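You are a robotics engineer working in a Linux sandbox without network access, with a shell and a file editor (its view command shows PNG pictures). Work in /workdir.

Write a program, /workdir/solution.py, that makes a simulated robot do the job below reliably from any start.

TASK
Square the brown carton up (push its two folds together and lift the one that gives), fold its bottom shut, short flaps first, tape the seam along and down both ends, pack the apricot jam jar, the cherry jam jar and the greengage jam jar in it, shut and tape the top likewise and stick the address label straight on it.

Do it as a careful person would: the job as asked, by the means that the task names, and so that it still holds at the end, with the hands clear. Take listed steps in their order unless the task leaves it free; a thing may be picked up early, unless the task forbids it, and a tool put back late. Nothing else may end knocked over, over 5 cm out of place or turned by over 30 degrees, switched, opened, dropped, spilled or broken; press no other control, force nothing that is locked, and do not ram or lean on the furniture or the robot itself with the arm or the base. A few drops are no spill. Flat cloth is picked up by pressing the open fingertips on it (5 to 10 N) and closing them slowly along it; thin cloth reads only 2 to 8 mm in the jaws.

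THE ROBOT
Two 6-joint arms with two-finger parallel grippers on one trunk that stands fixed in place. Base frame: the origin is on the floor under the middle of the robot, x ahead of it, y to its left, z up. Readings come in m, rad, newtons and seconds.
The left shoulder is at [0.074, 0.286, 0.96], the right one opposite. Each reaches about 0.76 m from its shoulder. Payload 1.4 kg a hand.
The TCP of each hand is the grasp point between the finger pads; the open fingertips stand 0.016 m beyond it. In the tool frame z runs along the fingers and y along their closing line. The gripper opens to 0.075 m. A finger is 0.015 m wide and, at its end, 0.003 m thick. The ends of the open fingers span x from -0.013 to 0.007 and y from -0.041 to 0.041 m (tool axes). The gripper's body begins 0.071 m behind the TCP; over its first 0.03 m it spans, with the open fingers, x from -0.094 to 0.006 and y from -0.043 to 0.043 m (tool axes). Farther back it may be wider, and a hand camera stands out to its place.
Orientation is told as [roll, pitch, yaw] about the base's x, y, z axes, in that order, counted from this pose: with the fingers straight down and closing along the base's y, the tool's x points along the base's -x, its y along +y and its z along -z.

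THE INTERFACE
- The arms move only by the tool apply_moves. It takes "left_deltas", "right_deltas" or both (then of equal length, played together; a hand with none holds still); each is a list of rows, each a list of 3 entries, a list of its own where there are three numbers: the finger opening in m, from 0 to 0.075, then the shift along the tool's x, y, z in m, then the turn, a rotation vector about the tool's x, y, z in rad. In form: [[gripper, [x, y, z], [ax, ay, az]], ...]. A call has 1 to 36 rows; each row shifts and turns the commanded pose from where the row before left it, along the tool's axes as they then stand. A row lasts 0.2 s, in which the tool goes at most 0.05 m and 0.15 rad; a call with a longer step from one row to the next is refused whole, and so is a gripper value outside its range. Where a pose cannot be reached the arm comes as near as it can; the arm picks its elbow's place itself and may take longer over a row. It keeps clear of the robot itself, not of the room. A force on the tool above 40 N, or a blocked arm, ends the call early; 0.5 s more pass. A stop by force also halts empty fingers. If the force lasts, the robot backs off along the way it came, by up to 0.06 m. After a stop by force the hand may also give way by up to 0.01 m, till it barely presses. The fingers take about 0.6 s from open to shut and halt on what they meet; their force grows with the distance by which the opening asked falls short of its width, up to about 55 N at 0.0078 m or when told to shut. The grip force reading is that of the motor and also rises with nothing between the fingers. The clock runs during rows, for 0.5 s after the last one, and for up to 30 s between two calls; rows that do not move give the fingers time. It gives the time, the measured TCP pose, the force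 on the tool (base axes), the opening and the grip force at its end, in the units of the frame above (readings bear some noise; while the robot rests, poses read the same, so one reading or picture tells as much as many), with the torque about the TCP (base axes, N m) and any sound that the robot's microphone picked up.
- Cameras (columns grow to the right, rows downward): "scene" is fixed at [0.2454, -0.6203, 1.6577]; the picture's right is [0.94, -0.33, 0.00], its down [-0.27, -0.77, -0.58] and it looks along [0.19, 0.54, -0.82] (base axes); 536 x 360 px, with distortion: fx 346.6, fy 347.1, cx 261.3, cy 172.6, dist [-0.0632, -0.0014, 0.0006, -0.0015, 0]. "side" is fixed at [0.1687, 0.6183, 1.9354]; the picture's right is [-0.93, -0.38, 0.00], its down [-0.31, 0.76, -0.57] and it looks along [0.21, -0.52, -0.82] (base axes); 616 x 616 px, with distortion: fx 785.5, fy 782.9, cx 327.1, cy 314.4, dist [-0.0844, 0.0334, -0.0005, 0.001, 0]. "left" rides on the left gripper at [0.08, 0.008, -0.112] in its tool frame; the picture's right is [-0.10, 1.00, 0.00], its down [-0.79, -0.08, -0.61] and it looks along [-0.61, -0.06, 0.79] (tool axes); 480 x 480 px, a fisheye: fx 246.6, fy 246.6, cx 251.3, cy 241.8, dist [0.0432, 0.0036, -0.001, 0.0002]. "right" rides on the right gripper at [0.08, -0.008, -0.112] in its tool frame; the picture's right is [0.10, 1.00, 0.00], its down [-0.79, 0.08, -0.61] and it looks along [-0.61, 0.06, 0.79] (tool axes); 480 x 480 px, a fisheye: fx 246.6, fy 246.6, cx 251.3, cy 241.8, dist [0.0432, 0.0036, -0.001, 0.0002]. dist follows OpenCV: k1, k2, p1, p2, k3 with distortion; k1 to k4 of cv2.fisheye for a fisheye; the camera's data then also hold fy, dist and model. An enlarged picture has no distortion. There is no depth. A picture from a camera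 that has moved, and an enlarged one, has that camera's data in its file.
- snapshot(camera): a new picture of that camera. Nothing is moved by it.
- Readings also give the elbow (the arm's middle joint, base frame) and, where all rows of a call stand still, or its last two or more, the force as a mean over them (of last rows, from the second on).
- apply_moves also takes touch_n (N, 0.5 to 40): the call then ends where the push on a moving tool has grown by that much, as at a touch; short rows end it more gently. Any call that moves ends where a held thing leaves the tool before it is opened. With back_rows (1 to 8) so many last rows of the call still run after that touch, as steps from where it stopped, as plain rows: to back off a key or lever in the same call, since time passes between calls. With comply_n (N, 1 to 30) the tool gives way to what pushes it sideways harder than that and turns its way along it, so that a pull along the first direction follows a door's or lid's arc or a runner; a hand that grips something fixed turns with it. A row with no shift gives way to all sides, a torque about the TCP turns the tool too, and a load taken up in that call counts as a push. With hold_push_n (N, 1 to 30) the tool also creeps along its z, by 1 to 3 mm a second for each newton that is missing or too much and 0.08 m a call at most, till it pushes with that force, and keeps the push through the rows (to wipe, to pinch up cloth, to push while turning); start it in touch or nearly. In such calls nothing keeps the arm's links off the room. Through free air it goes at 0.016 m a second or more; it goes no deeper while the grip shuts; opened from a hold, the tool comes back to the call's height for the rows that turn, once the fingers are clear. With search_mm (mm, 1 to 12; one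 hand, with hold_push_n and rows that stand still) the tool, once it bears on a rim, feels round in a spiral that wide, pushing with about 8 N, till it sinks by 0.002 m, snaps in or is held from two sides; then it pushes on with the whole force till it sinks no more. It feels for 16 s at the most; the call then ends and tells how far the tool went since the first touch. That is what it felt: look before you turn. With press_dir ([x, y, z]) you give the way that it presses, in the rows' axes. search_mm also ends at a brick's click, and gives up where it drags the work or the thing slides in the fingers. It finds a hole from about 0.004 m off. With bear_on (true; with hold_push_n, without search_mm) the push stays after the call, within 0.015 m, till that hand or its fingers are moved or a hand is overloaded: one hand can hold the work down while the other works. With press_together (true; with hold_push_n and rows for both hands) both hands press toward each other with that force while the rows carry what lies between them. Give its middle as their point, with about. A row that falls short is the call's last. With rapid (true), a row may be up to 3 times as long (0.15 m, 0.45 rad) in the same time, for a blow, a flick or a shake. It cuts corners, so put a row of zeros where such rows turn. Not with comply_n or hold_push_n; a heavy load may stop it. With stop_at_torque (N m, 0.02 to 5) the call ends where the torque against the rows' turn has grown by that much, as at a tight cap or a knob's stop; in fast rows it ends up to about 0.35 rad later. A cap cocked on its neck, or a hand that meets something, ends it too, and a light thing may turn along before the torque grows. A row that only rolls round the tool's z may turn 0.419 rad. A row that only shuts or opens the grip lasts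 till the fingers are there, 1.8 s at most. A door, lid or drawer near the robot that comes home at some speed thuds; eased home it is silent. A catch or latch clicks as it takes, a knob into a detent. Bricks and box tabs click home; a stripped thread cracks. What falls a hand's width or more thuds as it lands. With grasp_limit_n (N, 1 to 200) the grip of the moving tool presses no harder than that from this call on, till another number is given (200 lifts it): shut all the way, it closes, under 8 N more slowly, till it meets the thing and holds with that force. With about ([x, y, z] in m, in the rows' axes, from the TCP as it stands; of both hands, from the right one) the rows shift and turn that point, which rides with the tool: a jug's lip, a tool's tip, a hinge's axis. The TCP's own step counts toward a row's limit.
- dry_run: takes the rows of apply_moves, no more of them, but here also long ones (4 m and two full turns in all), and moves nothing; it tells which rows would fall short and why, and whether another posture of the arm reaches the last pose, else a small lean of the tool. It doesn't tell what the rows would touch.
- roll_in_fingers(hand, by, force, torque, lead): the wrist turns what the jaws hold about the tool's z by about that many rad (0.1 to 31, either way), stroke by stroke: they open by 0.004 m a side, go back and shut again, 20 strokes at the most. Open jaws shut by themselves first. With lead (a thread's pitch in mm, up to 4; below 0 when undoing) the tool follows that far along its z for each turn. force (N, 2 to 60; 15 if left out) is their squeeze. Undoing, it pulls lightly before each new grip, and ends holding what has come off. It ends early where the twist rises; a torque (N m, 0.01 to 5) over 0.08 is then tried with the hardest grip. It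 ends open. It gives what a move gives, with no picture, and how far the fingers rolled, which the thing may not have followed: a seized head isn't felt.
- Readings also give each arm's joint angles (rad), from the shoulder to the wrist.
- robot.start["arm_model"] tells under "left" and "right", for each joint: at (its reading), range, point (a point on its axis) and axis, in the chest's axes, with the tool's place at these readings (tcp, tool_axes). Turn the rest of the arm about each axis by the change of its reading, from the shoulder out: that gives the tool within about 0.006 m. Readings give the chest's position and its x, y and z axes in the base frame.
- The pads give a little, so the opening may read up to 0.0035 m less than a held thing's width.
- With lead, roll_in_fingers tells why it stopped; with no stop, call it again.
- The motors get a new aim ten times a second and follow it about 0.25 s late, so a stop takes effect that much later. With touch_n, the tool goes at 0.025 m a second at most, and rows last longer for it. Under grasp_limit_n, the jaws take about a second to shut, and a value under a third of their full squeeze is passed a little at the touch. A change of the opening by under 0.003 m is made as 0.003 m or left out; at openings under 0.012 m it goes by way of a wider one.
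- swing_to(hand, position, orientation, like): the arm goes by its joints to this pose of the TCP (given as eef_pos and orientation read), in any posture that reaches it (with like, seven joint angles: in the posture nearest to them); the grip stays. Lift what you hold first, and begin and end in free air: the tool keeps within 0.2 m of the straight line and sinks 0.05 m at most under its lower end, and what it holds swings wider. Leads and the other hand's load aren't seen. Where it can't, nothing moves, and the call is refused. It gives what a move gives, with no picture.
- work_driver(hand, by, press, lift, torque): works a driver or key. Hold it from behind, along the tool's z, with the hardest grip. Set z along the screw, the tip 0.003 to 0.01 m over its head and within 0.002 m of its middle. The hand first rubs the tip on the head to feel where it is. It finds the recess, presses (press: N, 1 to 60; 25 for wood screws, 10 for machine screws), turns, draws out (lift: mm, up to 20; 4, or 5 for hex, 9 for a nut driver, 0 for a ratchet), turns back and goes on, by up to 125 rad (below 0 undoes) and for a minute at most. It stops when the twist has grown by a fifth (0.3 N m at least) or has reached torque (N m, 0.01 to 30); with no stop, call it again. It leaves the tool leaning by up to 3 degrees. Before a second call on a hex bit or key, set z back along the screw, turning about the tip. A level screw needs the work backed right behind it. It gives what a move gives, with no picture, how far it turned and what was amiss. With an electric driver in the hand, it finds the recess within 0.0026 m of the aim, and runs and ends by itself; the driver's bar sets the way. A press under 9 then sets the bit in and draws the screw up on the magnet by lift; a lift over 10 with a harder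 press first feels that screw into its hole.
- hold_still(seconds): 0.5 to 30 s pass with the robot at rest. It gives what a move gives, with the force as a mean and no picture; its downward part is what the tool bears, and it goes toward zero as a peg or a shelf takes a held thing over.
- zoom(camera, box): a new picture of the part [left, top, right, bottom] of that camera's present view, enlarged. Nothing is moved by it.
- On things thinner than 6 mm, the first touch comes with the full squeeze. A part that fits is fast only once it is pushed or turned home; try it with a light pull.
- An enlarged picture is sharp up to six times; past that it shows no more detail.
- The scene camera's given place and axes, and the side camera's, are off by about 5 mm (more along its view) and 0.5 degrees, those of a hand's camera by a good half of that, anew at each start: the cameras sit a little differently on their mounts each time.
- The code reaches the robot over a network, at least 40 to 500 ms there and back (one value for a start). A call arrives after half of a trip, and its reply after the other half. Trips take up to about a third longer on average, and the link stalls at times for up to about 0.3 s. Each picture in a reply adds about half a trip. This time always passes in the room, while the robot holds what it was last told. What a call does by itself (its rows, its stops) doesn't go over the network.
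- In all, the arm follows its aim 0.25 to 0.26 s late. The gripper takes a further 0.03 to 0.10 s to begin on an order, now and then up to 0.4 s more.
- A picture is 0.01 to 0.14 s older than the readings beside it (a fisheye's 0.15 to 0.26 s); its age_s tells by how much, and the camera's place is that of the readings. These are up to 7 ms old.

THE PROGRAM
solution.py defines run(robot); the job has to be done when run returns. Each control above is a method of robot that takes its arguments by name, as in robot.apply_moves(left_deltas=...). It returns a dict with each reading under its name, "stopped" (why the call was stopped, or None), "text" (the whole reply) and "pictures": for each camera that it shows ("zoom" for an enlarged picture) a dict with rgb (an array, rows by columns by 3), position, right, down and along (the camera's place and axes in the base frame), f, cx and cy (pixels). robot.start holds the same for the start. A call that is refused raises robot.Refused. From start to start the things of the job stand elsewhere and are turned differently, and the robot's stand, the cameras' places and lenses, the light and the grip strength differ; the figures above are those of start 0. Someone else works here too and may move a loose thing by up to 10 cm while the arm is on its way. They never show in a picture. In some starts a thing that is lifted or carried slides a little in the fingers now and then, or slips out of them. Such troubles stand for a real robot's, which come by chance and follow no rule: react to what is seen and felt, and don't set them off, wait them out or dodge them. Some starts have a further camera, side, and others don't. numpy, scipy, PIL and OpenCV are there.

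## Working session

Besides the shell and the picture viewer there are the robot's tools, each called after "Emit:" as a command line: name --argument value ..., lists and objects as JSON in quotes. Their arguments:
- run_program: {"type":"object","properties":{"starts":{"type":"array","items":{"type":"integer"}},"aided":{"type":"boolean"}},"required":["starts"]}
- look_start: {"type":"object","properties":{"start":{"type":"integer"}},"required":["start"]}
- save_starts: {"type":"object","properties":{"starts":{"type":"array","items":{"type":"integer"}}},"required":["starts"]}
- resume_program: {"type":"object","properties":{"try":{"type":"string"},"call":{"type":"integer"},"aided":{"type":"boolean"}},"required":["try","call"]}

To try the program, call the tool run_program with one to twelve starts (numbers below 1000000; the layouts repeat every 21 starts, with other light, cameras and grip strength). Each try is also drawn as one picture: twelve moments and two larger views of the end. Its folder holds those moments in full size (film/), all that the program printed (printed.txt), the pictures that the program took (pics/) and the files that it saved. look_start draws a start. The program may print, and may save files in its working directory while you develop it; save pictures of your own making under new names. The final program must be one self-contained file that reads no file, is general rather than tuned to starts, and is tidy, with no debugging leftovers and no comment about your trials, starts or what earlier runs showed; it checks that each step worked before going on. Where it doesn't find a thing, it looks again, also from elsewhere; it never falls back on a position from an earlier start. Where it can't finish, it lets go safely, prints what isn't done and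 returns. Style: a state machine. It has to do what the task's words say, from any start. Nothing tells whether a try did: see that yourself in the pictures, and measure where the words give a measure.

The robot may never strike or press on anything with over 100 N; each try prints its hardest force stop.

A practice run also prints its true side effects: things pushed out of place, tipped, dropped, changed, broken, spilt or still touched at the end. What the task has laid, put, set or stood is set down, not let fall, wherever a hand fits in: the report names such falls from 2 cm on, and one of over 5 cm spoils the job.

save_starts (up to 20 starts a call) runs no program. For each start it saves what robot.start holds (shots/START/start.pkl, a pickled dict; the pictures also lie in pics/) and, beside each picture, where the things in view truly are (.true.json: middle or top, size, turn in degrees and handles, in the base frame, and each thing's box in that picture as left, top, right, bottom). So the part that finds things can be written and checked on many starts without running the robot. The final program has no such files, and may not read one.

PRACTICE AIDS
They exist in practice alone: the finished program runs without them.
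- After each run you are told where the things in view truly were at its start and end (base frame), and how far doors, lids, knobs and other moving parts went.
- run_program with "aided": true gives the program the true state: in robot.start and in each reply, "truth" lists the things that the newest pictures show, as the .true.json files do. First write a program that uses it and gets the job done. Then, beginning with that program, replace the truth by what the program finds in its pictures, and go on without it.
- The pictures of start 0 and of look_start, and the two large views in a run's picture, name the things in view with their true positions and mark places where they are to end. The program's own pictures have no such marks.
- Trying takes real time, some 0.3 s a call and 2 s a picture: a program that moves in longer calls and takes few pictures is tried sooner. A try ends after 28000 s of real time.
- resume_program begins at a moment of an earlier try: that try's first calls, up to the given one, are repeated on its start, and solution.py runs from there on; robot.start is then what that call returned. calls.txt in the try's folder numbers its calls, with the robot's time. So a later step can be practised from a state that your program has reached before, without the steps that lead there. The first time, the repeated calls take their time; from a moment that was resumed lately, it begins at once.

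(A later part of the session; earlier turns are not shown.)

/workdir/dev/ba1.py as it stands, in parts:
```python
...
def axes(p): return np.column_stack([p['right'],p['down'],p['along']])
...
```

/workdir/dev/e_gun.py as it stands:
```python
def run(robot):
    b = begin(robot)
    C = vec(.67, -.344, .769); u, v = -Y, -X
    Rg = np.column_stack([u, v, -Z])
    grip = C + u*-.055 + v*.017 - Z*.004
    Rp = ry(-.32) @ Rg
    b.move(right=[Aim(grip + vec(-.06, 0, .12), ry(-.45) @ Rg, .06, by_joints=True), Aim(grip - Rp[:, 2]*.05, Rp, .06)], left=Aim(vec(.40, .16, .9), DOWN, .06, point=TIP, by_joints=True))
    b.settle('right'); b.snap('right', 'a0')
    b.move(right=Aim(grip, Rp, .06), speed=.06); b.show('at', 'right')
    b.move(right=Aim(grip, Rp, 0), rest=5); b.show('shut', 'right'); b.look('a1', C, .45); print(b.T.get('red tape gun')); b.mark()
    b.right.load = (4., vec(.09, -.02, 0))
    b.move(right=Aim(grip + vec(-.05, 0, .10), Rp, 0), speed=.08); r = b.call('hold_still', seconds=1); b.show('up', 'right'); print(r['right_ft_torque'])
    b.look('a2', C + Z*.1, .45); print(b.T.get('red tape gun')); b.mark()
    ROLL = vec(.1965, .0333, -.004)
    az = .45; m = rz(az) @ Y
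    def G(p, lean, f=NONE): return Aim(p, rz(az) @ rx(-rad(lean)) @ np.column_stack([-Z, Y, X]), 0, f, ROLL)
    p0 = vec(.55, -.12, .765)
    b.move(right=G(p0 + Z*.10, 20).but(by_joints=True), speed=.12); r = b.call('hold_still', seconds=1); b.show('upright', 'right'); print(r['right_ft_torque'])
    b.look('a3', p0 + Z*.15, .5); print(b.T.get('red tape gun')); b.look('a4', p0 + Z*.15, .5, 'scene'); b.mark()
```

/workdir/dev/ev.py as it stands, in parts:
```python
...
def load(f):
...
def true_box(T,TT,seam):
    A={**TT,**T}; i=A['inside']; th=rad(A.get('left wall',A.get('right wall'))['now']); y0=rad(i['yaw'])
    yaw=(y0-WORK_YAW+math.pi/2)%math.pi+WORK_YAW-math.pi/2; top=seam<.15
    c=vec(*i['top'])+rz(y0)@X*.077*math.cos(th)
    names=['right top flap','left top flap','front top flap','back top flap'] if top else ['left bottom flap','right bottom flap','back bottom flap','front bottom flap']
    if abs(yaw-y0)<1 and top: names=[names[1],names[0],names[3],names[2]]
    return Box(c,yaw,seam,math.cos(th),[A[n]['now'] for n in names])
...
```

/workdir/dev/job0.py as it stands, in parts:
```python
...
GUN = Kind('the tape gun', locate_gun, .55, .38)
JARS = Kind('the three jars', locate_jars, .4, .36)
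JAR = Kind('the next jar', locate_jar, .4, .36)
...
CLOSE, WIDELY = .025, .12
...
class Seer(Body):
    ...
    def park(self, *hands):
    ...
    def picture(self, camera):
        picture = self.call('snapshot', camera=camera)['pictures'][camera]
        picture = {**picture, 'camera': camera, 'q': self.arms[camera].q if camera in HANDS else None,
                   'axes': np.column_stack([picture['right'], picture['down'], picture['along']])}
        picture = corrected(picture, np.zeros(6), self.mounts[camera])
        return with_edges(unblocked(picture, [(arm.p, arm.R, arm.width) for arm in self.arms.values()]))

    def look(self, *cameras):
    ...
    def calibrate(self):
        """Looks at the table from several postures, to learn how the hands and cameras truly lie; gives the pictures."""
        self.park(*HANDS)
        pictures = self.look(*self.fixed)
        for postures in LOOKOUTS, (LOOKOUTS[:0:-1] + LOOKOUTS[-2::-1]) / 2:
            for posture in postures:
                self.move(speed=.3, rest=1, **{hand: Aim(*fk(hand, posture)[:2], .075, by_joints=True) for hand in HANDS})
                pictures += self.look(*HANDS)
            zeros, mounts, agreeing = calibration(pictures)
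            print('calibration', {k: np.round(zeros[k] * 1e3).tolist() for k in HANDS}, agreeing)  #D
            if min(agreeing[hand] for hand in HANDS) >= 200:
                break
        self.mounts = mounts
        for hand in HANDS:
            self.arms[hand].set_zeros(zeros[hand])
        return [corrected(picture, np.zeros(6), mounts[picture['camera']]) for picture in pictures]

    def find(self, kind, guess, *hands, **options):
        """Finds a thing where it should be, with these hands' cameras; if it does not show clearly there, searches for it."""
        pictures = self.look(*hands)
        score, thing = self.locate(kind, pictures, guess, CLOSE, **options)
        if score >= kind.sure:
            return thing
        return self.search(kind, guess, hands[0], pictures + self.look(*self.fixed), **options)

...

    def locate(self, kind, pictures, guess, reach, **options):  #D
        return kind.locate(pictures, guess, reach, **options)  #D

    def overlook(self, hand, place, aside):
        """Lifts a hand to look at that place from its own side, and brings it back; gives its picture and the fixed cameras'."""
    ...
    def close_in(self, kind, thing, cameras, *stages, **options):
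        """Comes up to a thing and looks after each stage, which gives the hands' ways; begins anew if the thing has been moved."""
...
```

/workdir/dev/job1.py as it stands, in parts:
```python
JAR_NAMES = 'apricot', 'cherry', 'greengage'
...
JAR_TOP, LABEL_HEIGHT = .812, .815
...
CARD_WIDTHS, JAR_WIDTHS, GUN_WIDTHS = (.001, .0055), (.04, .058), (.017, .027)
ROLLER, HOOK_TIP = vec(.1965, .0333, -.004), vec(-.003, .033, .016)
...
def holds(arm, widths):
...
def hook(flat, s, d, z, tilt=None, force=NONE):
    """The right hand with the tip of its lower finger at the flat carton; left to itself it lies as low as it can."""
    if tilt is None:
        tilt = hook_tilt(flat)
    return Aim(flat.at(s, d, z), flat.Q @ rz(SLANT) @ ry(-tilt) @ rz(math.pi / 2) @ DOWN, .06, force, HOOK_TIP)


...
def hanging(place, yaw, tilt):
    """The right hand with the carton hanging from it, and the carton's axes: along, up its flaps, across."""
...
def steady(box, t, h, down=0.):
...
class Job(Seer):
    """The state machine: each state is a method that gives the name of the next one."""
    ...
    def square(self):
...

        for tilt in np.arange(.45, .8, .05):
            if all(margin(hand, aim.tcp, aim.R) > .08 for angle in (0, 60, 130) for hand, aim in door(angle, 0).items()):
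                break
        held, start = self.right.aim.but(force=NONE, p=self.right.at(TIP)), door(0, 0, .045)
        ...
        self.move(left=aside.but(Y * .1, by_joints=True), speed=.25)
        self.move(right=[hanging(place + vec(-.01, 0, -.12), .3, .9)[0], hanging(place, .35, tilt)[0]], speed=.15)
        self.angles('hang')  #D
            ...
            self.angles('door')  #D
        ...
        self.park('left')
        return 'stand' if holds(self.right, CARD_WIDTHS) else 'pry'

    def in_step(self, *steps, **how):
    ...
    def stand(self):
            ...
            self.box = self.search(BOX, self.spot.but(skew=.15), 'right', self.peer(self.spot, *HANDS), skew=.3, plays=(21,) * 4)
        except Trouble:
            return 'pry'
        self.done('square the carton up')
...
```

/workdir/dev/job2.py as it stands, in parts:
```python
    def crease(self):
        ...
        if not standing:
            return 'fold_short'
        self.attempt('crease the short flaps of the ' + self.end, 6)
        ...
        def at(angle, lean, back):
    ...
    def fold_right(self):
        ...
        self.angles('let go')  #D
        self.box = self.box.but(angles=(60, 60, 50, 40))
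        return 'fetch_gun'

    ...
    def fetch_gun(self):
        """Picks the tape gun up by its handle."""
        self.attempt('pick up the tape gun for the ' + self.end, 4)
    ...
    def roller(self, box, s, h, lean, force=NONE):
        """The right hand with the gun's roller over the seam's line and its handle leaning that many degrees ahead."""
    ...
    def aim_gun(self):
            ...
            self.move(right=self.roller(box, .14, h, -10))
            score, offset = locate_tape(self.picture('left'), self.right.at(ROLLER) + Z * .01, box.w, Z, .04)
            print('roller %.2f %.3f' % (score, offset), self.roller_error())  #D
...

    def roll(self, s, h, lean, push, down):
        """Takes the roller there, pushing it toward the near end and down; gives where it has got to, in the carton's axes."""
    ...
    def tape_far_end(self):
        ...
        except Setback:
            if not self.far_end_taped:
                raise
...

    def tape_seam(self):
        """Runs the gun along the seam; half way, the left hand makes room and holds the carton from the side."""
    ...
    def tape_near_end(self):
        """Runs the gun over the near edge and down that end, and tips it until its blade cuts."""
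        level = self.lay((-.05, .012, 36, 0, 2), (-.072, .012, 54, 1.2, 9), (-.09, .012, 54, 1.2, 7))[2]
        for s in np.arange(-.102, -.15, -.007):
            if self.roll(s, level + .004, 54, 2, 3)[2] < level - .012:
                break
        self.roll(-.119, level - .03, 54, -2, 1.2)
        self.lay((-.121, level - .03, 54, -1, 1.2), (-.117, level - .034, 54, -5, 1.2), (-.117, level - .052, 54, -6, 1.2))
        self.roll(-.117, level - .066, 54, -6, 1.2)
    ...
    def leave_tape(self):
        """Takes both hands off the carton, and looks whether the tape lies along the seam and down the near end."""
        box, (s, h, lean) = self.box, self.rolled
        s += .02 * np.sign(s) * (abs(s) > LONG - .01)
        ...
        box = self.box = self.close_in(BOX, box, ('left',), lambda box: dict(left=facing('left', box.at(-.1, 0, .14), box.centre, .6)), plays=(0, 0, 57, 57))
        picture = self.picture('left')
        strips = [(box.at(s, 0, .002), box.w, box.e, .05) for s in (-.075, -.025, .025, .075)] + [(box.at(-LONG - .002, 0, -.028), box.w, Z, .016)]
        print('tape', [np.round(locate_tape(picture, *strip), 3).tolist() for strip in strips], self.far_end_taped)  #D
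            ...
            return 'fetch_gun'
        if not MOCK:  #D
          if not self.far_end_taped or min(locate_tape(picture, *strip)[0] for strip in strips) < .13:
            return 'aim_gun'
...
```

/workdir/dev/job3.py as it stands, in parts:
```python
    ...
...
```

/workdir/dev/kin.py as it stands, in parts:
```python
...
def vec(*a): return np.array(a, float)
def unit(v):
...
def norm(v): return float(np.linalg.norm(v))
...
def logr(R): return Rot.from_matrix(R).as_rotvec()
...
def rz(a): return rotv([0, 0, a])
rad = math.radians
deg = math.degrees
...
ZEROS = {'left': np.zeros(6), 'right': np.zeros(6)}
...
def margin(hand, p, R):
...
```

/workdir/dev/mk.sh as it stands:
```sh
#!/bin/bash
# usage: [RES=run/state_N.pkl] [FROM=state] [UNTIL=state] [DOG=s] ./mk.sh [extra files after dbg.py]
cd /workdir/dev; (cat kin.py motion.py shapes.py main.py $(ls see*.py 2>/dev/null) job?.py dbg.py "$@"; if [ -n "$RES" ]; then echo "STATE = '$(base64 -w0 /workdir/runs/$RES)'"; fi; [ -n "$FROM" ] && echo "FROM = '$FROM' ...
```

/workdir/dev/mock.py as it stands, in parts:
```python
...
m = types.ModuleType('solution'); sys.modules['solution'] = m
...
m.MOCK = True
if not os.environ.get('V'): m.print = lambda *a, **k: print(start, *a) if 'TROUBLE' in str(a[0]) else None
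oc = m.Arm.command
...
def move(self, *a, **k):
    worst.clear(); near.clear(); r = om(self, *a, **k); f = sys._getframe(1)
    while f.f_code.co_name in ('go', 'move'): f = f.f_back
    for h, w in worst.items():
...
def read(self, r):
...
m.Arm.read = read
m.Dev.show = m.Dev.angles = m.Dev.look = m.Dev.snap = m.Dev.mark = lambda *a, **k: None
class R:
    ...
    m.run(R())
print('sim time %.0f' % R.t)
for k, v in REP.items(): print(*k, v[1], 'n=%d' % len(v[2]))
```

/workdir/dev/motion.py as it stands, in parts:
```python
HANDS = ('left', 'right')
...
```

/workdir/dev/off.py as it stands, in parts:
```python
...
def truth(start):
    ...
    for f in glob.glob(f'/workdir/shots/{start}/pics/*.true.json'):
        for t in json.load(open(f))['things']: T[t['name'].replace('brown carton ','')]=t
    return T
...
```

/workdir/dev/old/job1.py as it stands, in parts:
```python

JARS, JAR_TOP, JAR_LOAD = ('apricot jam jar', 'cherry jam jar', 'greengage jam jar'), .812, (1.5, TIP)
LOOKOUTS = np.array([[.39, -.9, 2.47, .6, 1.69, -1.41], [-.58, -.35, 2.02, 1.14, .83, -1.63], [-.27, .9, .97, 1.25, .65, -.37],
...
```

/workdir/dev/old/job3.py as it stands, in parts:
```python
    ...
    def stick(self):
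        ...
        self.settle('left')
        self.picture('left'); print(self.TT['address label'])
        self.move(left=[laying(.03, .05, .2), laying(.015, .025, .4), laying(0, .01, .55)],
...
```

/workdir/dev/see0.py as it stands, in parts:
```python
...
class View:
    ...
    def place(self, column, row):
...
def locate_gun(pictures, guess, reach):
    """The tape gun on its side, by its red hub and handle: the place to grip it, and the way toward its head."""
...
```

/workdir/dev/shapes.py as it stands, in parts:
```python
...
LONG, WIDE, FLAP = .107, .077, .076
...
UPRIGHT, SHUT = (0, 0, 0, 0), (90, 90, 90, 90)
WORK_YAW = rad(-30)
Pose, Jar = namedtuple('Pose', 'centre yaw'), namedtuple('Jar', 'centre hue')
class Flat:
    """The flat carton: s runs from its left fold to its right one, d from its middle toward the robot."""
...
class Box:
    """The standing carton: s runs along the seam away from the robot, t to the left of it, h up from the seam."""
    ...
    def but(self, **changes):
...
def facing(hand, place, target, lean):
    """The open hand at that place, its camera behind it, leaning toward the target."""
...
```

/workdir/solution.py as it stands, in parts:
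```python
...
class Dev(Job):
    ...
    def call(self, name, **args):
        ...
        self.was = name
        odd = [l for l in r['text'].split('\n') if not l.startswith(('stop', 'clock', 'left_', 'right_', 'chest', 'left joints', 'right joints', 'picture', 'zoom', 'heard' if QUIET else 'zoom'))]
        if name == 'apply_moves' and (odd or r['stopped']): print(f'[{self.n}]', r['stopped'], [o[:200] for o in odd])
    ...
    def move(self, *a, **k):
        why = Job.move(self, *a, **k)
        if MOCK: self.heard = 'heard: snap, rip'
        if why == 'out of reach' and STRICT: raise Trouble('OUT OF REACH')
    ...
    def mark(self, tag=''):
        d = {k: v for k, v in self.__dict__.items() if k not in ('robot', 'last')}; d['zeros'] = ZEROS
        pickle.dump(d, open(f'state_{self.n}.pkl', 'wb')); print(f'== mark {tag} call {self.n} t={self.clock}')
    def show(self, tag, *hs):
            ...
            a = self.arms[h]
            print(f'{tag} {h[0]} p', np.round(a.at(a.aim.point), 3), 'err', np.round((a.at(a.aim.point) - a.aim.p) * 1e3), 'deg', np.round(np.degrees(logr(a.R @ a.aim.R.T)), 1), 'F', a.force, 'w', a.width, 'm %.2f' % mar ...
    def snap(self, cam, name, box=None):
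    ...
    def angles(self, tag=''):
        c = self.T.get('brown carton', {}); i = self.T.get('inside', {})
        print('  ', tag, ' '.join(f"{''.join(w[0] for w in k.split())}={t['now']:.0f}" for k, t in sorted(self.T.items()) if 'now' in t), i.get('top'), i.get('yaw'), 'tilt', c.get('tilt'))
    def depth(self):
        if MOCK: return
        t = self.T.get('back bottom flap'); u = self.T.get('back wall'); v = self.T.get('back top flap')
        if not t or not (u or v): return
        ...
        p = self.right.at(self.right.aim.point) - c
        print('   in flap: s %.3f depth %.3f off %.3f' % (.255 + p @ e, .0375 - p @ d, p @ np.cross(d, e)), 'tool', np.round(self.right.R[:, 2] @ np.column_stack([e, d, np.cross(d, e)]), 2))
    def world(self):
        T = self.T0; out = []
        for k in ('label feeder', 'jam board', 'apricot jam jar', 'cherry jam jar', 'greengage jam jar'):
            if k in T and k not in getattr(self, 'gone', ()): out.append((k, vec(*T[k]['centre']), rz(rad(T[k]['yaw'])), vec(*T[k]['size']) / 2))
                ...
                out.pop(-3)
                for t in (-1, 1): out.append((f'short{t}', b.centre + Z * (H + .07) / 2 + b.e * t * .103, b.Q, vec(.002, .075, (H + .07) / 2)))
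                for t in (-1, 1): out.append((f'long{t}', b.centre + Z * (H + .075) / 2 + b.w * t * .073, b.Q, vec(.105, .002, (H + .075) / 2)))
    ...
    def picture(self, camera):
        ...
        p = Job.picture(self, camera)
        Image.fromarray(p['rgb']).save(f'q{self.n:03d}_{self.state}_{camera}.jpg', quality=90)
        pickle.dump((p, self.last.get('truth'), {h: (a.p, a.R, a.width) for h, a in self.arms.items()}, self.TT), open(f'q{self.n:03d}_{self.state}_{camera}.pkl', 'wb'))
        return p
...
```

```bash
    """The left hand round the left upper edge of the shut carton."""
    R = frame(rotv(-box.e * .6) @ -Z, x=-box.e)
    return leaning('left', Aim(box.at(-.015, t, h), R, .05, -Z * down, pad(.05, -1)), -box.w, .4)


def pinching(label, slant, tilt, grip=0, back=0.):
    """The left hand at the near end of a label, slanting across it and tilted about its short side."""
    Q = rz(label.yaw)
    R = Q @ ry(tilt) @ rz(slant) @ frame(X, y=-Z)
    return Aim(label.centre + Q @ vec(-.042, -.015 * slant, 0) - R[:, 2] * back, R, grip, point=TIP)


class Job(Seer):''')
s=s.replace("self.taken_at = self.held = self.rolled = None","self.taken_at = self.held = self.rolled = self.slant = None")
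open('/workdir/dev/job1.py','w').write(s)
E
cat > job3.py <<'E'

    def on_its_end(self, box):
        """Finds the carton, and tells whether it stands on its end rather than like that box."""
        pictures, tipped = self.peer(self.spot, *HANDS), Box(self.spot.at(.02, 0), self.spot.yaw, 2 * LONG)
        on_end = self.locate(TIPPED, pictures, tipped, .07)[0] > self.locate(BOX, pictures, box, .07)[0]
        self.box = self.search(*((TIPPED, tipped) if on_end else (BOX, box)), 'right', pictures)
        return on_end

    def tip_over(self):
        """Takes the carton's near corners between both hands' pads and stands it on its far end."""
        if self.attempt('tip the carton on its end', 3) == 0:
            self.box = self.search(BOX, self.box.but(angles=SHUT), 'right', self.peer(self.box, *HANDS))
        box, goal = self.box, self.spot

        def clasp(at, s, z, lean, force, gap=0.):
            aims = {}
            for hand, side in ('left', 1), ('right', -1):
                R = frame(rotv(-at.e * side * .92) @ -Z, x=-at.e)
                aim = Aim(at.centre + at.way(s, side * (WIDE + gap), z), R, .075, -at.w * side * force, pad(.075, -np.sign(R[2, 1])))
                aims[hand] = leaning(hand, aim, -at.w, lean)
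            return aims

        self.move(**{hand: aim.but(by_joints=True) for hand, aim in clasp(box, -.08, .22, .5, 0, .035).items()}, speed=.25)
        self.in_step(clasp(box, -.075, .14, .5, 0, .018))
        self.settle(*HANDS)
        self.in_step(clasp(box, -.075, .14, .5, 1, -.002), clasp(box, -.075, .14, .5, 7, -.002), speed=.05)
        self.show('squeezed')  #D
        for at, s, z, lean in (box, -.05, .19, .4), (goal, -.02, .225, .25), (goal, 0, .245, .1), (goal, .035, .215, .05), (goal, .075, .175, 0):
            self.in_step(clasp(at, s, z, lean, 7, -.002), speed=.07)
            self.show(f'z {z}'); self.angles()  #D
        self.in_step(clasp(goal, .075, .175, 0, 0), clasp(goal, .075, .18, 0, 0, .02), clasp(goal, .04, .26, .3, 0, .04),
                     clasp(goal, 0, .3, .5, 0, .05), speed=.08)
        return 'turn_over' if self.on_its_end(box) else 'tip_over'

    def turn_over(self):
        """Takes the carton, which stands on its end, by a long flap and sets it down on its bottom."""
        self.attempt('set the carton on its bottom', 4)
        box, goal = self.box, self.spot

        def pinch(at, s, z, lean, grip=0):
            return Aim(at.centre + at.way(s, -WIDE, z), frame(rotv(-at.w * lean) @ -Z, x=-at.e), grip, point=TIP)

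        def hold(s, z):
            return leaning('left', pinch(goal, s, z, 0), -goal.w, .1)

        self.park('right')
        self.move(left=[pinch(box, -.135, .25, .9, .045).but(by_joints=True), pinch(box, -.11, .14, 1.3, .045)], speed=.22)
        self.settle('left')
        self.move(left=pinch(box, -.055, .125, 1.45, .045), speed=.08)
        self.move(left=pinch(box, -.055, .125, 1.45), rest=3)
        self.show('shut', 'left'); self.angles()  #D
        if holds(self.left, CARD_WIDTHS):
            self.move(left=[pinch(box, -.055, .17, 1.3), pinch(goal, -.04, .205, .8), hold(-.03, .205), hold(-.025, .17)], speed=.1)
            self.show('edge', 'left'); self.angles()  #D
            self.move(left=hold(-.025, .17), rest=2, options=dict(grasp_limit_n=4))
            for s, z in (0, .157), (.02, .136):
                self.move(left=hold(s, z).but(force=-Z * 2), speed=.06)
                self.show(f'z {z}', 'left'); self.angles()  #D
            down = self.left.aim.but(force=NONE, grip=.025)
            self.move(left=down, rest=1, options=dict(grasp_limit_n=200))
            self.move(left=[leaning('left', down.but(goal.way(-.03 * k, 0, .07 * k)), -goal.w) for k in (1, 1.8)], speed=.12)
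        else:
            self.move(left=pinch(box, -.055, .125, 1.45, .045), rest=1)
            self.move(left=[pinch(box, -.11, .14, 1.3, .045), pinch(box, -.135, .25, .9, .045)], speed=.12)
        if self.on_its_end(Box(goal.centre, goal.yaw, SEAM_ON_BOTTOM)):
            return 'turn_over'
        self.end = 'top'
        self.park('left')
        return 'pack'

    def pack(self):
        """Sets the next jar into the carton; the hand's wide side goes toward the carton's middle."""
        task = f'pack the {JAR_NAMES[self.packed]} jam jar'
        self.attempt(task, 4)
        s, turn, tilt = ((.067, 0, .5), (.003, 0, .02), (-.064, math.pi, .3))[self.packed]

        def holding(place, yaw):
            return Aim(place, rz(yaw) @ rx(math.pi) @ ry(tilt), .075, point=TIP)

        def grip_at(jar):
            grips = [holding(jar.centre - Z * .018, yaw) for yaw in np.arange(1.6, 3.2, .1)]
            return first_in_reach(grips, lambda aim: [('right', aim), ('right', aim.but(Z * .05))], .15)

        def inside(box, s, z, grip=0):
            aim = leaning('right', holding(box.centre + box.way(s, 0, z), box.yaw + turn).but(grip=grip), box.e)
            return aim.but(box.w * (aim.R[:, 2] @ box.w) * np.clip(.174 - z, 0, .1) * .7)

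        jar = self.jars[self.packed] = self.close_in(
            JAR, self.jars[self.packed], ('right',),
            lambda jar: dict(right=leaning('right', grip_at(jar).but(Z * .17), -Y).but(by_joints=True)),
            lambda jar: dict(right=grip_at(jar).but(Z * .05)))
        if not self.take(grip_at(jar), JAR_WIDTHS, JAR_LOAD):
            return 'pack'
        box = self.box = self.close_in(BOX, self.box, ('right',), lambda box: dict(right=inside(box, s * .5, .245).but(by_joints=True)), plays=(21,) * 4)
        if not self.carries(JAR_WIDTHS):
            return 'pack'
        self.move(right=[inside(box, s * .5, .19), inside(box, s * .7, .14), inside(box, s, .1), inside(box, s, .075)], speed=.08)
        self.show('in', 'right'); self.angles()  #D
        self.move(right=inside(box, s, .052), speed=.04)
        self.right.load = None
        self.move(right=inside(box, s, .05), speed=.04)
        self.show('down', 'right'); self.jar_log()  #D
        self.move(right=inside(box, s, .052, .064), rest=2)
        self.move(right=[inside(box, s * share, z, .064) for share, z in ((1, .085), (.7, .14), (.5, .21))], speed=.1)
        self.jar_log()  #D
        if self.locate(JAR, self.look('right'), Jar(box.centre + box.way(s, 0, JAR_TOP - TABLE - .004), jar.hue), .04)[0] > .2:
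            self.done(task)
        self.packed += 1
        if self.packed < len(self.jars):
            return 'pack'
        self.refind(box, plays=(21,) * 4)
        return 'crease'

    def fetch_label(self):
        """Pinches the label where it stands out over the feeder and lifts it off."""
        self.attempt('pick up the label', 4)
        self.park('right')
        goal = Pose(self.box.at(0, .028, .006), self.box.yaw)

        def poses(option):
            return [('left', aim) for aim in (pinching(self.label, *option), pinching(self.label, *option, back=.04), pinching(goal, option[0], .55))]

        slant, tilt = first_in_reach([(slant, tilt) for tilt in (.55, .7, .85, 1.) for slant in (-.3, -.5, -.7, .3)], poses, .12)
        print('slant', slant, tilt)  #D
        label = self.label = self.close_in(
            LABEL, self.label, ('left',),
            lambda label: dict(left=pinching(label, slant, tilt + .1, .075, .01).but(Z * .1, by_joints=True)),
            lambda label: dict(left=[pinching(label, slant, tilt, .04, .04).but(Z * z) for z in (.03, 0)]))
        self.move(left=pinching(label, slant, tilt, .04, .035), speed=.1)
        self.move(left=pinching(label, slant, tilt, .04), speed=.06)
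        self.move(left=pinching(label, slant, tilt), rest=4)
        self.show('shut', 'left')  #D
        self.move(left=[pinching(label, slant, tilt, back=.015).but(Z * .02), pinching(label, slant, tilt).but(vec(-.01, 0, .14))], speed=.1)
        self.slant = slant
        return 'fetch_label' if self.locate(LABEL, self.look('left'), label, CLOSE)[0] > LABEL.sure else 'stick'

    def stick(self):
        """Lays the label on the carton from its free end; the right hand pins it and then dabs it down."""
        self.refind(self.box.but(angles=SHUT))
        box = self.box

        def laying(s, h, tilt, grip=0, back=0.):
            return pinching(Pose(box.at(s, .028, h), box.yaw), self.slant, tilt, grip, back)

        def dab(s, h, down=0, t=0.):
            return leaning('right', Aim(box.at(s, .028 + t, h), frame(-Z, x=-box.w), 0, -Z * down, TIP), box.e, .55)

        self.move(left=laying(.04, .105, .15).but(by_joints=True), right=dab(.06, .15, t=-.16).but(by_joints=True), speed=.18)
        self.settle('left')
        self.label_log()  #D
        self.move(left=[laying(.03, .05, .2), laying(.015, .025, .4), laying(0, .01, .55)], right=dab(.04, .15, t=-.08), speed=.1)
        self.settle('left')
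        self.show('laid', 'left'); self.label_log()  #D
        self.move(right=[dab(.035, .06), dab(.035, .02)], speed=.12)
        self.settle('right')
        self.move(right=[dab(.035, 0, 2), dab(.035, 0, 8)], speed=.05)
        self.show('pinned')  #D
        self.move(left=laying(0, .014, .55, .014), rest=2)
        self.move(left=[laying(-.03, .014, .55, .014), laying(-.04, .02, .55, .014, .05)], speed=.06)
        self.move(left=laying(-.04, .1, .55, .014, .05).but(box.w * .05), speed=.15)
        self.park('left')
        for s in .05, .018, .002, -.014, -.03, -.046:
            self.move(right=[self.right.aim.but(Z * .018, force=NONE), dab(s, .018), dab(s, 0, 2), dab(s, 0, 8)], speed=.08)
        self.move(right=[dab(s, .03), dab(0, .1, t=-.08)], speed=.15)
        self.refind(box)
        score, label = self.locate(LABEL, self.look('right'), Pose(self.box.at(0, .028, .002), self.box.yaw), CLOSE)
        self.label_log()  #D
        if score > .45 and abs(label.yaw - self.box.yaw) < rad(8):
            self.done('stick the label on straight')
        self.park(*HANDS)
        return None

    def let_go(self):
        """Puts down what the hands hold and takes them out of the way."""
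        if self.right.load is not None:
            self.move(right=leaning('right', self.right.aim.but(Z * .06, force=NONE), -Y), speed=.1)
            self.put_back()
        for hand, arm in self.arms.items():
            free = arm.aim.but(force=NONE, grip=min(arm.width + .015, .075))
            self.move(speed=.1, options=dict(grasp_limit_n=200), **{hand: [free, free.but(free.R[:, 2] * -.04 + Z * .01), free.but(free.R[:, 2] * -.05 + Z * .08)]})
        self.park(*HANDS)


def run(robot):
    job, state = Job(robot), 'survey'
    try:
        while state:
            try:
                state = getattr(job, state)()
            except Setback as setback:
                state = setback.args[0]
    except (Trouble, robot.Refused) as trouble:
        print('Stopped:', trouble)
        job.let_go()
    if job.undone:
        print('Not done, or not seen to be done:', '; '.join(job.undone))
E
```

```text
(no output)
```

```bash
cd /workdir/dev; cat > main.py <<'E'


class Trouble(Exception):
    """The job cannot go on."""
E
python3 - <<'E'
import re
def sub(s,a,b,n=1):
    assert a in s, a
    return s.replace(a,b) if n==0 else s.replace(a,b,n)
s=open('job0.py').read()
s=sub(s,'''    def locate(self, kind, pictures, guess, reach, **options):  #D
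        return kind.locate(pictures, guess, reach, **options)  #D

''','')
s=s.replace('self.locate(kind, ','kind.locate(')
open('job0.py','w').write(s)
s=open('job1.py').read()
s=sub(s,"self.taken_at = self.held = self.rolled = self.slant = None","self.taken_at = self.held = self.slant = None")
s=sub(s,"self.move(right=[hanging(place + vec(-.01, 0, -.12), .3, .9)[0], hanging(place, .35, tilt)[0]], speed=.15)",
 "self.move(right=[hanging(vec(.42, min(held.p[1] + .02, place[1]), 1.02), .25, .9)[0], hanging(place, .35, tilt)[0]], speed=.15)")
s=sub(s,"return 'stand' if holds(self.right, CARD_WIDTHS) else 'pry'\n",'''return 'stand' if holds(self.right, CARD_WIDTHS) else 'regain_flat'

    def regain_flat(self):
        """Finds the carton where it has fallen flat again."""
        self.park(*HANDS)
        self.flat = self.search(FLAT, Flat(self.spot.centre, rad(15)), 'right', self.look(*HANDS, *self.fixed), .16)
        return 'pry'
''')
s=sub(s,"""        except Trouble:
            return 'pry'""","""        except Trouble:
            return 'regain_flat'""")
open('job1.py','w').write(s)
s=open('job2.py').read()
s=re.sub(r'self\.locate\((\w+), ',r'\1.locate(',s)
s=sub(s,"angles=(60, 60, 50, 40)","angles=(88, 88, 50, 40)")
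a=s.index('    def roll(self'); b=s.index('    def tape_seam')
s=s[:a]+'''    def rolled_to(self):
        """Where the roller is, in the carton's axes."""
        return self.box.Q.T @ (self.right.at(ROLLER) - self.box.at(0, 0))

    def roll(self, s, h, lean, push, down):
        """Takes the roller there, pushing it toward the near end and down."""
        box = self.box
        aim = self.roller(box, s, h, lean, -box.e * push - Z * down)
        self.move(right=aim.but(self.trim), left=self.held.but(force=self.held.force + box.e * push * .7), speed=.05)
        miss = self.right.at(ROLLER) - aim.p
        free = [box.w] + [box.e] * (down > 6) + [Z] * (push < 0)
        self.trim = np.clip(sum(way * ((self.trim - .6 * miss) @ way) for way in free), -.02, .02)
        print(f'roll {s:.3f} {h:.3f} {lean} {push} {down} at', np.round(self.rolled_to() * 1e3), 'true', self.true_roller(), 'F', np.round(box.Q.T @ self.right.force), self.heard[7:])  #D

    def lay(self, back, *steps):
        """Rolls through these steps. Until the tape is heard to come off the roll, it goes back and tries a little to either side.
        Tells whether it was heard."""
        line = self.aside
        for number, shift in enumerate((0, .009, -.009, .018, -.018, 0)):
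            self.aside, sounds = line + shift, ''
            for step in [back] * 2 * (number > 0) + list(steps):
                self.roll(*step)
                sounds += self.heard
            if sounds.endswith('rip'):
                return True
        return False

    def tape_far_end(self):
        """Runs the gun up the far end and over its edge."""
        self.roll(.121, -.068, -10, 1, 0)
        self.far_end_taped |= self.lay((.121, -.066, -10, 1, 0), (.117, -.058, -10, 6, 0), (.117, -.04, -10, 7, 0), (.117, -.016, -10, 6, 0))
        wall = self.rolled_to()[0]
        for h in np.arange(-.006, .036, .006):
            self.roll(.117, h, -5, 3.2, 0)
            if self.rolled_to()[0] < wall - .009:
                break
        self.roll(.1, .012, 0, 0, 9)
        return 'tape_seam'

'''+s[b:]
s=sub(s,'''        level = self.lay((-.05, .012, 36, 0, 2), (-.072, .012, 54, 1.2, 9), (-.09, .012, 54, 1.2, 7))[2]
        for s in np.arange(-.102, -.15, -.007):
            if self.roll(s, level + .004, 54, 2, 3)[2] < level - .012:
''','''        self.lay((-.05, .012, 36, 0, 2), (-.072, .012, 54, 1.2, 9), (-.09, .012, 54, 1.2, 7))
        level = self.rolled_to()[2]
        for s in np.arange(-.102, -.15, -.007):
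            self.roll(s, level + .004, 54, 2, 3)
            if self.rolled_to()[2] < level - .012:
''')
a=s.index("        box, (s, h, lean) = self.box, self.rolled"); b=s.index("        picture = self.picture('left')\n        strips")
s=s[:a]+'''        box = self.box
        self.move(right=[self.roller(box, -.135, -.05, 28), self.roller(box, -.14, .04, 15), self.roller(box, -.1, .06, 0).but(-box.w * .05)],
                  left=[steady(box, .055, 0, 8), steady(box, .06, .02), steady(box, .09, .05).but(box.e * -.03)], speed=.12)
        print('left the carton', self.heard)  #D

        def apart(box):
            return dict(left=facing('left', box.at(-.1, 0, .14), box.centre, .6), right=self.roller(box, .16, .07, 0).but(-box.w * .08, by_joints=True))

        box = self.box = self.close_in(BOX, box, ('left',), apart, plays=(0, 0, 57, 57))
'''+s[b:]
s=sub(s,"""        if not MOCK:  #D
          if not self.far_end_taped""","""        if not self.far_end_taped""")
open('job2.py','w').write(s)
s=open('job3.py').read()
s=re.sub(r'self\.locate\((\w+), ',r'\1.locate(',s)
s=sub(s,"options=dict(grasp_limit_n=200), **{hand: [free","**{hand: [free")
s=sub(s,'''            try:
                state = getattr(job, state)()
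            except Setback as setback:
                state = setback.args[0]
''','''            state = getattr(job, state)()
''')
open('job3.py','w').write(s)
E
cat > dbg.py <<'E'

import pickle, json, base64, sys, time
from PIL import Image
np.set_printoptions(precision=4, suppress=True, linewidth=170)
STATE = None; MOCK = False; BODY = None; FROM = None; UNTIL = None; QUIET = True; SUBST = True
import builtins
def print(*a, **k):
    with open('log.txt', 'a') as f: builtins.print(*a, **k, file=f)
    if a and str(a[0]).startswith(('TROUBLE', 'wall', 'WATCH', 'Not done', 'END')): builtins.print(*a, **k)
def describe(thing):
    if thing is None: return 'none'
    if isinstance(thing, list): return ' '.join(describe(t) for t in thing)
    out = '(%.3f %.3f)' % tuple(thing.centre[:2])
    if hasattr(thing, 'yaw'): out += ' yaw %.1f' % deg(thing.yaw)
    if hasattr(thing, 'hue'): out += ' hue %.0f' % thing.hue
    if hasattr(thing, 'angles'): out += ' skew %.2f %s' % (thing.skew, np.round(thing.angles).astype(int).tolist())
    return out
def logged(kind):
    def locate(pictures, guess, reach, **options):
        if MOCK: return BODY.mock_locate(kind, pictures, guess, reach)
        t = time.time(); score, thing = kind.locate(pictures, guess, reach, **options)
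        print(f'  see [{BODY.n}] {kind.name[4:]} {"".join(p["camera"][0] for p in pictures)} {reach} score {score:.2f}', describe(thing), '|', BODY.error(kind.name, thing, guess, options)[0], '%.1fs' % (time.time() - t))
        return score, thing
    return kind._replace(locate=locate)
FLAT, BOX, TIPPED, GUN, JARS, JAR, LABEL = map(logged, (FLAT, BOX, TIPPED, GUN, JARS, JAR, LABEL))
class Dev(Job):
    n = 0; T = {}; TT = {}; fresh = {}; was = None; state = 'survey'; gone = ()
    def call(self, name, **args):
        r = Job.call(self, name, **args); self.n += 1; self.last = r
        if r.get('clock') is not None: self.clock = r['clock']
        if r.get('truth'): self.T = {t['name'].replace('brown carton ', ''): t for t in r['truth']}; self.TT = {**self.TT, **self.T}
        if name == 'snapshot': self.fresh = {**(self.fresh if self.was == name else {}), **self.T}
        self.was = name
        odd = [l for l in r['text'].split('\n') if not l.startswith(('stop', 'clock', 'left_', 'right_', 'chest', 'left joints', 'right joints', 'picture', 'zoom', 'heard' if QUIET else 'zoom'))]
        if name != 'snapshot' and (odd or r['stopped']): print(f'!! [{self.n}]', r['stopped'], [o[:200] for o in odd])
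        if name != 'snapshot' and 'thud' in r['text']: print(f'!! [{self.n}] thud')
        return r
    def move(self, *a, **k):
        why = Job.move(self, *a, **k)
        if MOCK: self.heard = 'heard: snap, rip'
        return why
    def mark(self, tag=''):
        d = {k: v for k, v in self.__dict__.items() if k not in ('robot', 'last')}; d['zeros'] = ZEROS
        pickle.dump(d, open(f'state_{self.n}.pkl', 'wb')); print(f'== {tag} call {self.n} t={self.clock}')
    def show(self, tag, *hs):
        for h in hs or HANDS:
            a = self.arms[h]
            print(f'{tag} {h[0]} p', np.round(a.at(a.aim.point), 3), 'err', np.round((a.at(a.aim.point) - a.aim.p) * 1e3), 'deg', np.round(np.degrees(logr(a.R @ a.aim.R.T)), 1), 'F', a.force, 'w', a.width, 'm %.2f' % margin(h, a.aim.tcp, a.aim.R))
    def angles(self, tag=''):
        c = self.T.get('brown carton', {}); i = self.T.get('inside', {})
        if self.T: print('  ', tag, ' '.join(f"{''.join(w[0] for w in k.split())}={t['now']:.0f}" for k, t in sorted(self.T.items()) if 'now' in t), i.get('top'), i.get('yaw'), 'tilt', c.get('tilt'))
    def jar_log(self):
        for k, t in self.T.items():
            if k.startswith(JAR_NAMES[self.packed]): print('  ', k, np.round(self.box.Q.T @ (t['centre'] - self.box.centre) * 1e3), 'tilt', t['tilt'])
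    def label_log(self):
        t = self.T.get('address label')
        if t: print('   label', np.round(self.box.Q.T @ (t['centre'] - self.box.at(0, 0)) * 1e3), 'yaw', round((t['yaw'] - deg(self.box.yaw)) % 180 - 90, 1), 'tilt', t['tilt'])
    def depth(self):
        t = self.T.get('back bottom flap'); u = self.T.get('back wall'); v = self.T.get('back top flap')
        if MOCK or not t or not (u or v): return
        c = vec(*t['centre']); d = unit(c - vec(*(u or v)['centre'])); e = vec(*t['axis']); e = e * np.sign(e @ self.right.R[:, 0])
        p = self.right.at(self.right.aim.point) - c
        print('   in flap: s %.3f depth %.3f off %.3f' % (.255 + p @ e, .0375 - p @ d, p @ np.cross(d, e)))
    def world(self):
        T = self.T0; out = []; st = self.state
        for k in ('label feeder', 'jam board', 'apricot jam jar', 'cherry jam jar', 'greengage jam jar'):
            if k in T and not any(k.startswith(n) for n in JAR_NAMES[:self.packed + (st == 'pack')]): out.append((k, vec(*T[k]['centre']), rz(rad(T[k]['yaw'])), vec(*T[k]['size']) / 2))
        out.append(('~table', vec(.9, 0, .7), np.eye(3), vec(.62, 1, .04)))
        if st not in ('survey', 'pry', 'square', 'stand', 'turn_over', 'tip_over'):
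            b = self.box; H = b.seam
            if st != 'pack': out.append(('~carton', b.centre + Z * H / 2, b.Q, vec(.109, .079, H / 2)))
            if st in ('crease', 'fold_short'):
                for t in (-1, 1): out.append((f'long{t}', b.centre + Z * (H + .037) + b.w * t * .077, b.Q, vec(.104, .002, .037)))
            if st in ('fetch_gun', 'aim_gun'): out.append(('roof', b.centre + Z * (H + .03), b.Q, vec(.104, .035, .03)))
            if st == 'pack':
                for t in (-1, 1): out.append((f'short{t}', b.centre + Z * (H + .07) / 2 + b.e * t * .107, b.Q, vec(.002, .075, (H + .07) / 2)))
                for t in (-1, 1): out.append((f'long{t}', b.centre + Z * (H + .075) / 2 + b.w * t * .077, b.Q, vec(.105, .002, (H + .075) / 2)))
        return out
    def calibrate(self):
        if MOCK: globals()['calibration'] = lambda p: ({h: np.zeros(6) for h in HANDS}, self.mounts, {h: 999 for h in HANDS}); globals()['locate_tape'] = lambda *a: (1, 0)
        return Job.calibrate(self)
    def picture(self, camera):
        if MOCK:
            c = self.__dict__.setdefault('cache', {})
            if camera not in c: c[camera] = Job.picture(self, camera)
            R = type(self.robot); R.t += .3; self.shots = getattr(self, 'shots', 0) + 1
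            return c[camera]
        p = Job.picture(self, camera); q = {k: v for k, v in p.items() if k != 'edges'}
        Image.fromarray(p['rgb']).save(f'q{self.n:03d}_{self.state}_{camera}.jpg', quality=90)
        pickle.dump((q, self.last.get('truth'), {h: (a.p, a.R, a.width) for h, a in self.arms.items()}, self.TT), open(f'q{self.n:03d}_{self.state}_{camera}.pkl', 'wb'))
        return p
    def mock_locate(self, kind, pictures, guess, reach):
        T, name, caller = self.T0, kind.name, sys._getframe(2).f_code.co_name
        if name == 'the tape gun' and self.state == 'survey': return locate_gun([self.picture('scene')], guess, .12)
        if name == 'the three jars': return 1, [Jar(vec(*T[k + ' jam jar']['centre'][:2], JAR_TOP), 0) for k in JAR_NAMES]
        if name == 'the label' and caller == 'fetch_label': return 0, guess
        if self.state == 'survey': self.fresh = T; return 1, self.truly(name, guess)
        if name == 'the carton on its end': return 2 * (self.state == 'tip_over'), guess
        return 1, guess
    def truly(self, name, guess):
        T = self.fresh
        if name == 'the flat carton' and 'inside' in T:
            i = T['inside']; yaw = rad(i['yaw'] + 90); return Flat(vec(*i['top']) + rz(yaw) @ vec(.042, .105 - .18, 0), yaw)
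        if name == 'the label' and 'address label' in T:
            t = T['address label']; return Pose(vec(*t['centre']), (rad(t['yaw'] + 90) - guess.yaw + math.pi / 2) % math.pi + guess.yaw - math.pi / 2)
        if name == 'the next jar' and self.packed < 3 and JAR_NAMES[self.packed] + ' jam jar' in T:
            return Jar(vec(*T[JAR_NAMES[self.packed] + ' jam jar']['centre'][:2], guess.centre[2]), guess.hue)
        if name == 'the carton on its end' and 'inside' in T and ('brown carton' in T or 'back wall' in T):
            i = vec(*T['inside']['top']); n = i - (T.get('brown carton') or T['back wall'])['centre']
            n = unit(vec(n[0], n[1], 0)); yaw = math.atan2(n[1], n[0]) - np.sign(n @ self.spot.w) * math.atan2(.076, .042)
            return Box(i - rz(yaw) @ X * .078, yaw, 2 * LONG)
        if name == 'the carton' and ('brown carton' in T or 'back wall' in T or 'inside' in T):
            A = {**self.TT, **T}; f = T.get('brown carton'); th = rad(A.get('left wall', A.get('right wall', {})).get('now', 90)); top = guess.seam < .15
            y0 = rad((f or T.get('back wall') or T['inside'])['yaw']); yaw = (y0 - WORK_YAW + math.pi / 2) % math.pi + WORK_YAW - math.pi / 2
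            if 'left wall' in T and 'right wall' in T: c = (vec(*T['left wall']['centre']) + T['right wall']['centre']) / 2
            elif 'back wall' in T and f: c = (vec(*f['centre']) + T['back wall']['centre']) / 2
            elif 'inside' in T: c = vec(*T['inside']['top']) + rz(y0) @ X * .077 * math.cos(th)
            else:
                c = vec(*(f or T['back wall'])['centre']); w = rz(yaw) @ Y; c = c + w * .077 * np.sign((guess.centre - c) @ w)
            names = ['right top flap', 'left top flap', 'front top flap', 'back top flap'] if top else ['left bottom flap', 'right bottom flap', 'back bottom flap', 'front bottom flap']
            return Box(c, yaw, guess.seam, math.cos(th), [T[n]['now'] if n in T else np.nan for n in names])
    def error(self, name, thing, guess, options):
        true = self.truly(name, guess) if self.fresh else None
        if true is None or thing is None: return '', False, true
        d = (thing.centre - true.centre)[:2] * 1e3; text = 'err %.0f %.0f' % tuple(d); bad = norm(d) > 22
        if hasattr(thing, 'yaw'): a = deg(thing.yaw - true.yaw); text += ' yaw %.1f' % a; bad |= abs(a) > 7
        if name == 'the carton':
            text += ' skew %.2f true ' % (thing.skew - true.skew) + ' '.join('%.0f' % a for a in true.angles)
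            bad |= any(play and abs(a - b) > 16 and min(a, b) < 78 for a, b, play in zip(thing.angles, true.angles, options.get('plays', UPRIGHT)))
            true = true.but(angles=[a if np.isnan(b) else b for a, b in zip(thing.angles, true.angles)])
        return text + ' BAD' * bool(bad), bad, true
    def checked(self, kind, thing, guess, options):
        if MOCK or not SUBST: return thing
        text, bad, true = self.error(kind.name, thing, guess, options)
        if bad: print('SUBST', kind.name, self.state, text); return true
        return thing
    def find(self, kind, guess, *hands, **options): return self.checked(kind, Job.find(self, kind, guess, *hands, **options), guess, options)
    def search(self, kind, guess, hand, pictures, reach=WIDELY, **options):
        thing = Job.search(self, kind, guess, hand, pictures, reach, **options)
        return thing if self.state == 'survey' else self.checked(kind, thing, guess, options)
    def roller_truly(self):
        t = self.T.get('red tape gun')
        if not t or MOCK: return None
        c, h = vec(*t['centre']), vec(*t['handles'][0]); R = self.right.R
        a = unit(c - h); b = unit(R[:, 1] - a * (a @ R[:, 1])); k = math.atan2(17, 93)
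        u, v = a * math.cos(k) + b * math.sin(k), b * math.cos(k) - a * math.sin(k)
        return c + u * .1415 + v * .0503
    def true_roller(self):
        p = self.roller_truly()
        return None if p is None else np.round(self.box.Q.T @ (p - self.box.at(0, 0)) * 1e3)
    def roller_error(self):
        p = self.roller_truly()
        return None if p is None else np.round(self.box.Q.T @ (p - self.right.at(ROLLER)) * 1e3)
def run(robot):
    global BODY
    b = BODY = Dev(robot); b.last = robot.start; b.clock = 0
    if STATE:
        import io
        class U(pickle.Unpickler):
            def find_class(s, m, n): return globals()[n] if n in globals() and not m.startswith('numpy') else super().find_class(m, n)
        b.__dict__.update(U(io.BytesIO(base64.b64decode(STATE))).load()); ZEROS.update(b.zeros)
    else:
        b.T = b.T0 = b.TT = {t['name'].replace('brown carton ', ''): t for t in robot.start.get('truth', [])}
    b.state = FROM or b.state; trail = []
    for _ in range(120):
        if b.state in (None, UNTIL): break
        try:
            trail.append(b.state); b.state = getattr(b, b.state)()
        except (Trouble, robot.Refused) as e:
            print('TROUBLE', b.state, b.n, e); b.look(*b.fixed); b.let_go(); break
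        b.mark(b.state)
    counts = {k: v + 1 for k, v in b.attempts.items() if v and not (k.startswith('crease') and v == 1)}
    print('END', trail[-1], 't=%s' % b.clock, 'retries', counts, 'undone', len(b.undone), b.undone[:2])
E
sed -i "s/m.Dev.show = m.Dev.angles = m.Dev.look = m.Dev.snap = m.Dev.mark/m.Dev.show = m.Dev.angles = m.Dev.jar_log = m.Dev.label_log = m.Dev.mark/; s/if 'TROUBLE' in str(a\[0\]) else None/if 'TROUBLE' in str(a[0]) or (str(a[0]) == 'END' and (a[4] or a[6])) else None/; s/in ('go', 'move')/in ('go', 'move', 'in_step', 'close_in', 'roll', 'lay', 'take')/" mock.py
sed -i "s/print('sim time %.0f' % R.t)/print('sim time %.0f' % R.t, 'pictures', m.BODY.shots)/" mock.py
DOG=3000 ./mk.sh; time OMP_NUM_THREADS=1 timeout 500 python3 mock.py 0
```

```text
ok
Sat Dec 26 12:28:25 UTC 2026
sim time 698 pictures 75
pry 0 left LEAD  -6mm line 1074 (start 0) n=1
square 1110 MARGIN left -0.01 [ 0.32  0.3   1.06  1.54  1.76 -0.92] [0.417 0.25  1.093] (start 0) n=1
square 1111 MARGIN left 0.02 [ 0.34  0.26  1.13  1.51  1.76 -0.9 ] [0.409 0.247 1.086] (start 0) n=1
crease 1187 MARGIN right 0.02 [ 0.47  1.06  0.6   1.52  0.59 -0.37] [0.404 0.021 0.948] (start 0) n=1
crease 0 right long-1 stick 1mm line 1187 (start 0) n=1
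refind 0 right long-1 finger 7mm line 1202 (start 0) n=1
shut_flaps 0 left LEAD  -8mm line 1391 (start 0) n=1
tape_far_end 0 left LEAD  -7mm line 1430 (start 0) n=1
tape_seam 0 left LEAD  -7mm line 1443 (start 0) n=1
tape_seam 0 GUARD  -2mm line 1446 (start 0) n=1
tape_near_end 0 right ~carton blade -5mm line 1467 (start 0) n=1
leave_tape 0 right ~carton blade -3mm line 1475 (start 0) n=1
put_back 0 right ~table roll 4mm line 1337 (start 0) n=1
turn_over 0 left TRUNK  1mm line 1545 (start 0) n=1
pack 0 right cherry jam jar finger 6mm line 1590 (start 0) n=1
fold_left 0 left TRUNK  -1mm line 1292 (start 0) n=1
tape_near_end 0 left LEAD  -6mm line 1465 (start 0) n=1
fetch_label 0 left label feeder finger 6mm line 1629 (start 0) n=1
real	0m8.584s
user	0m8.415s
sys	0m0.094s
```

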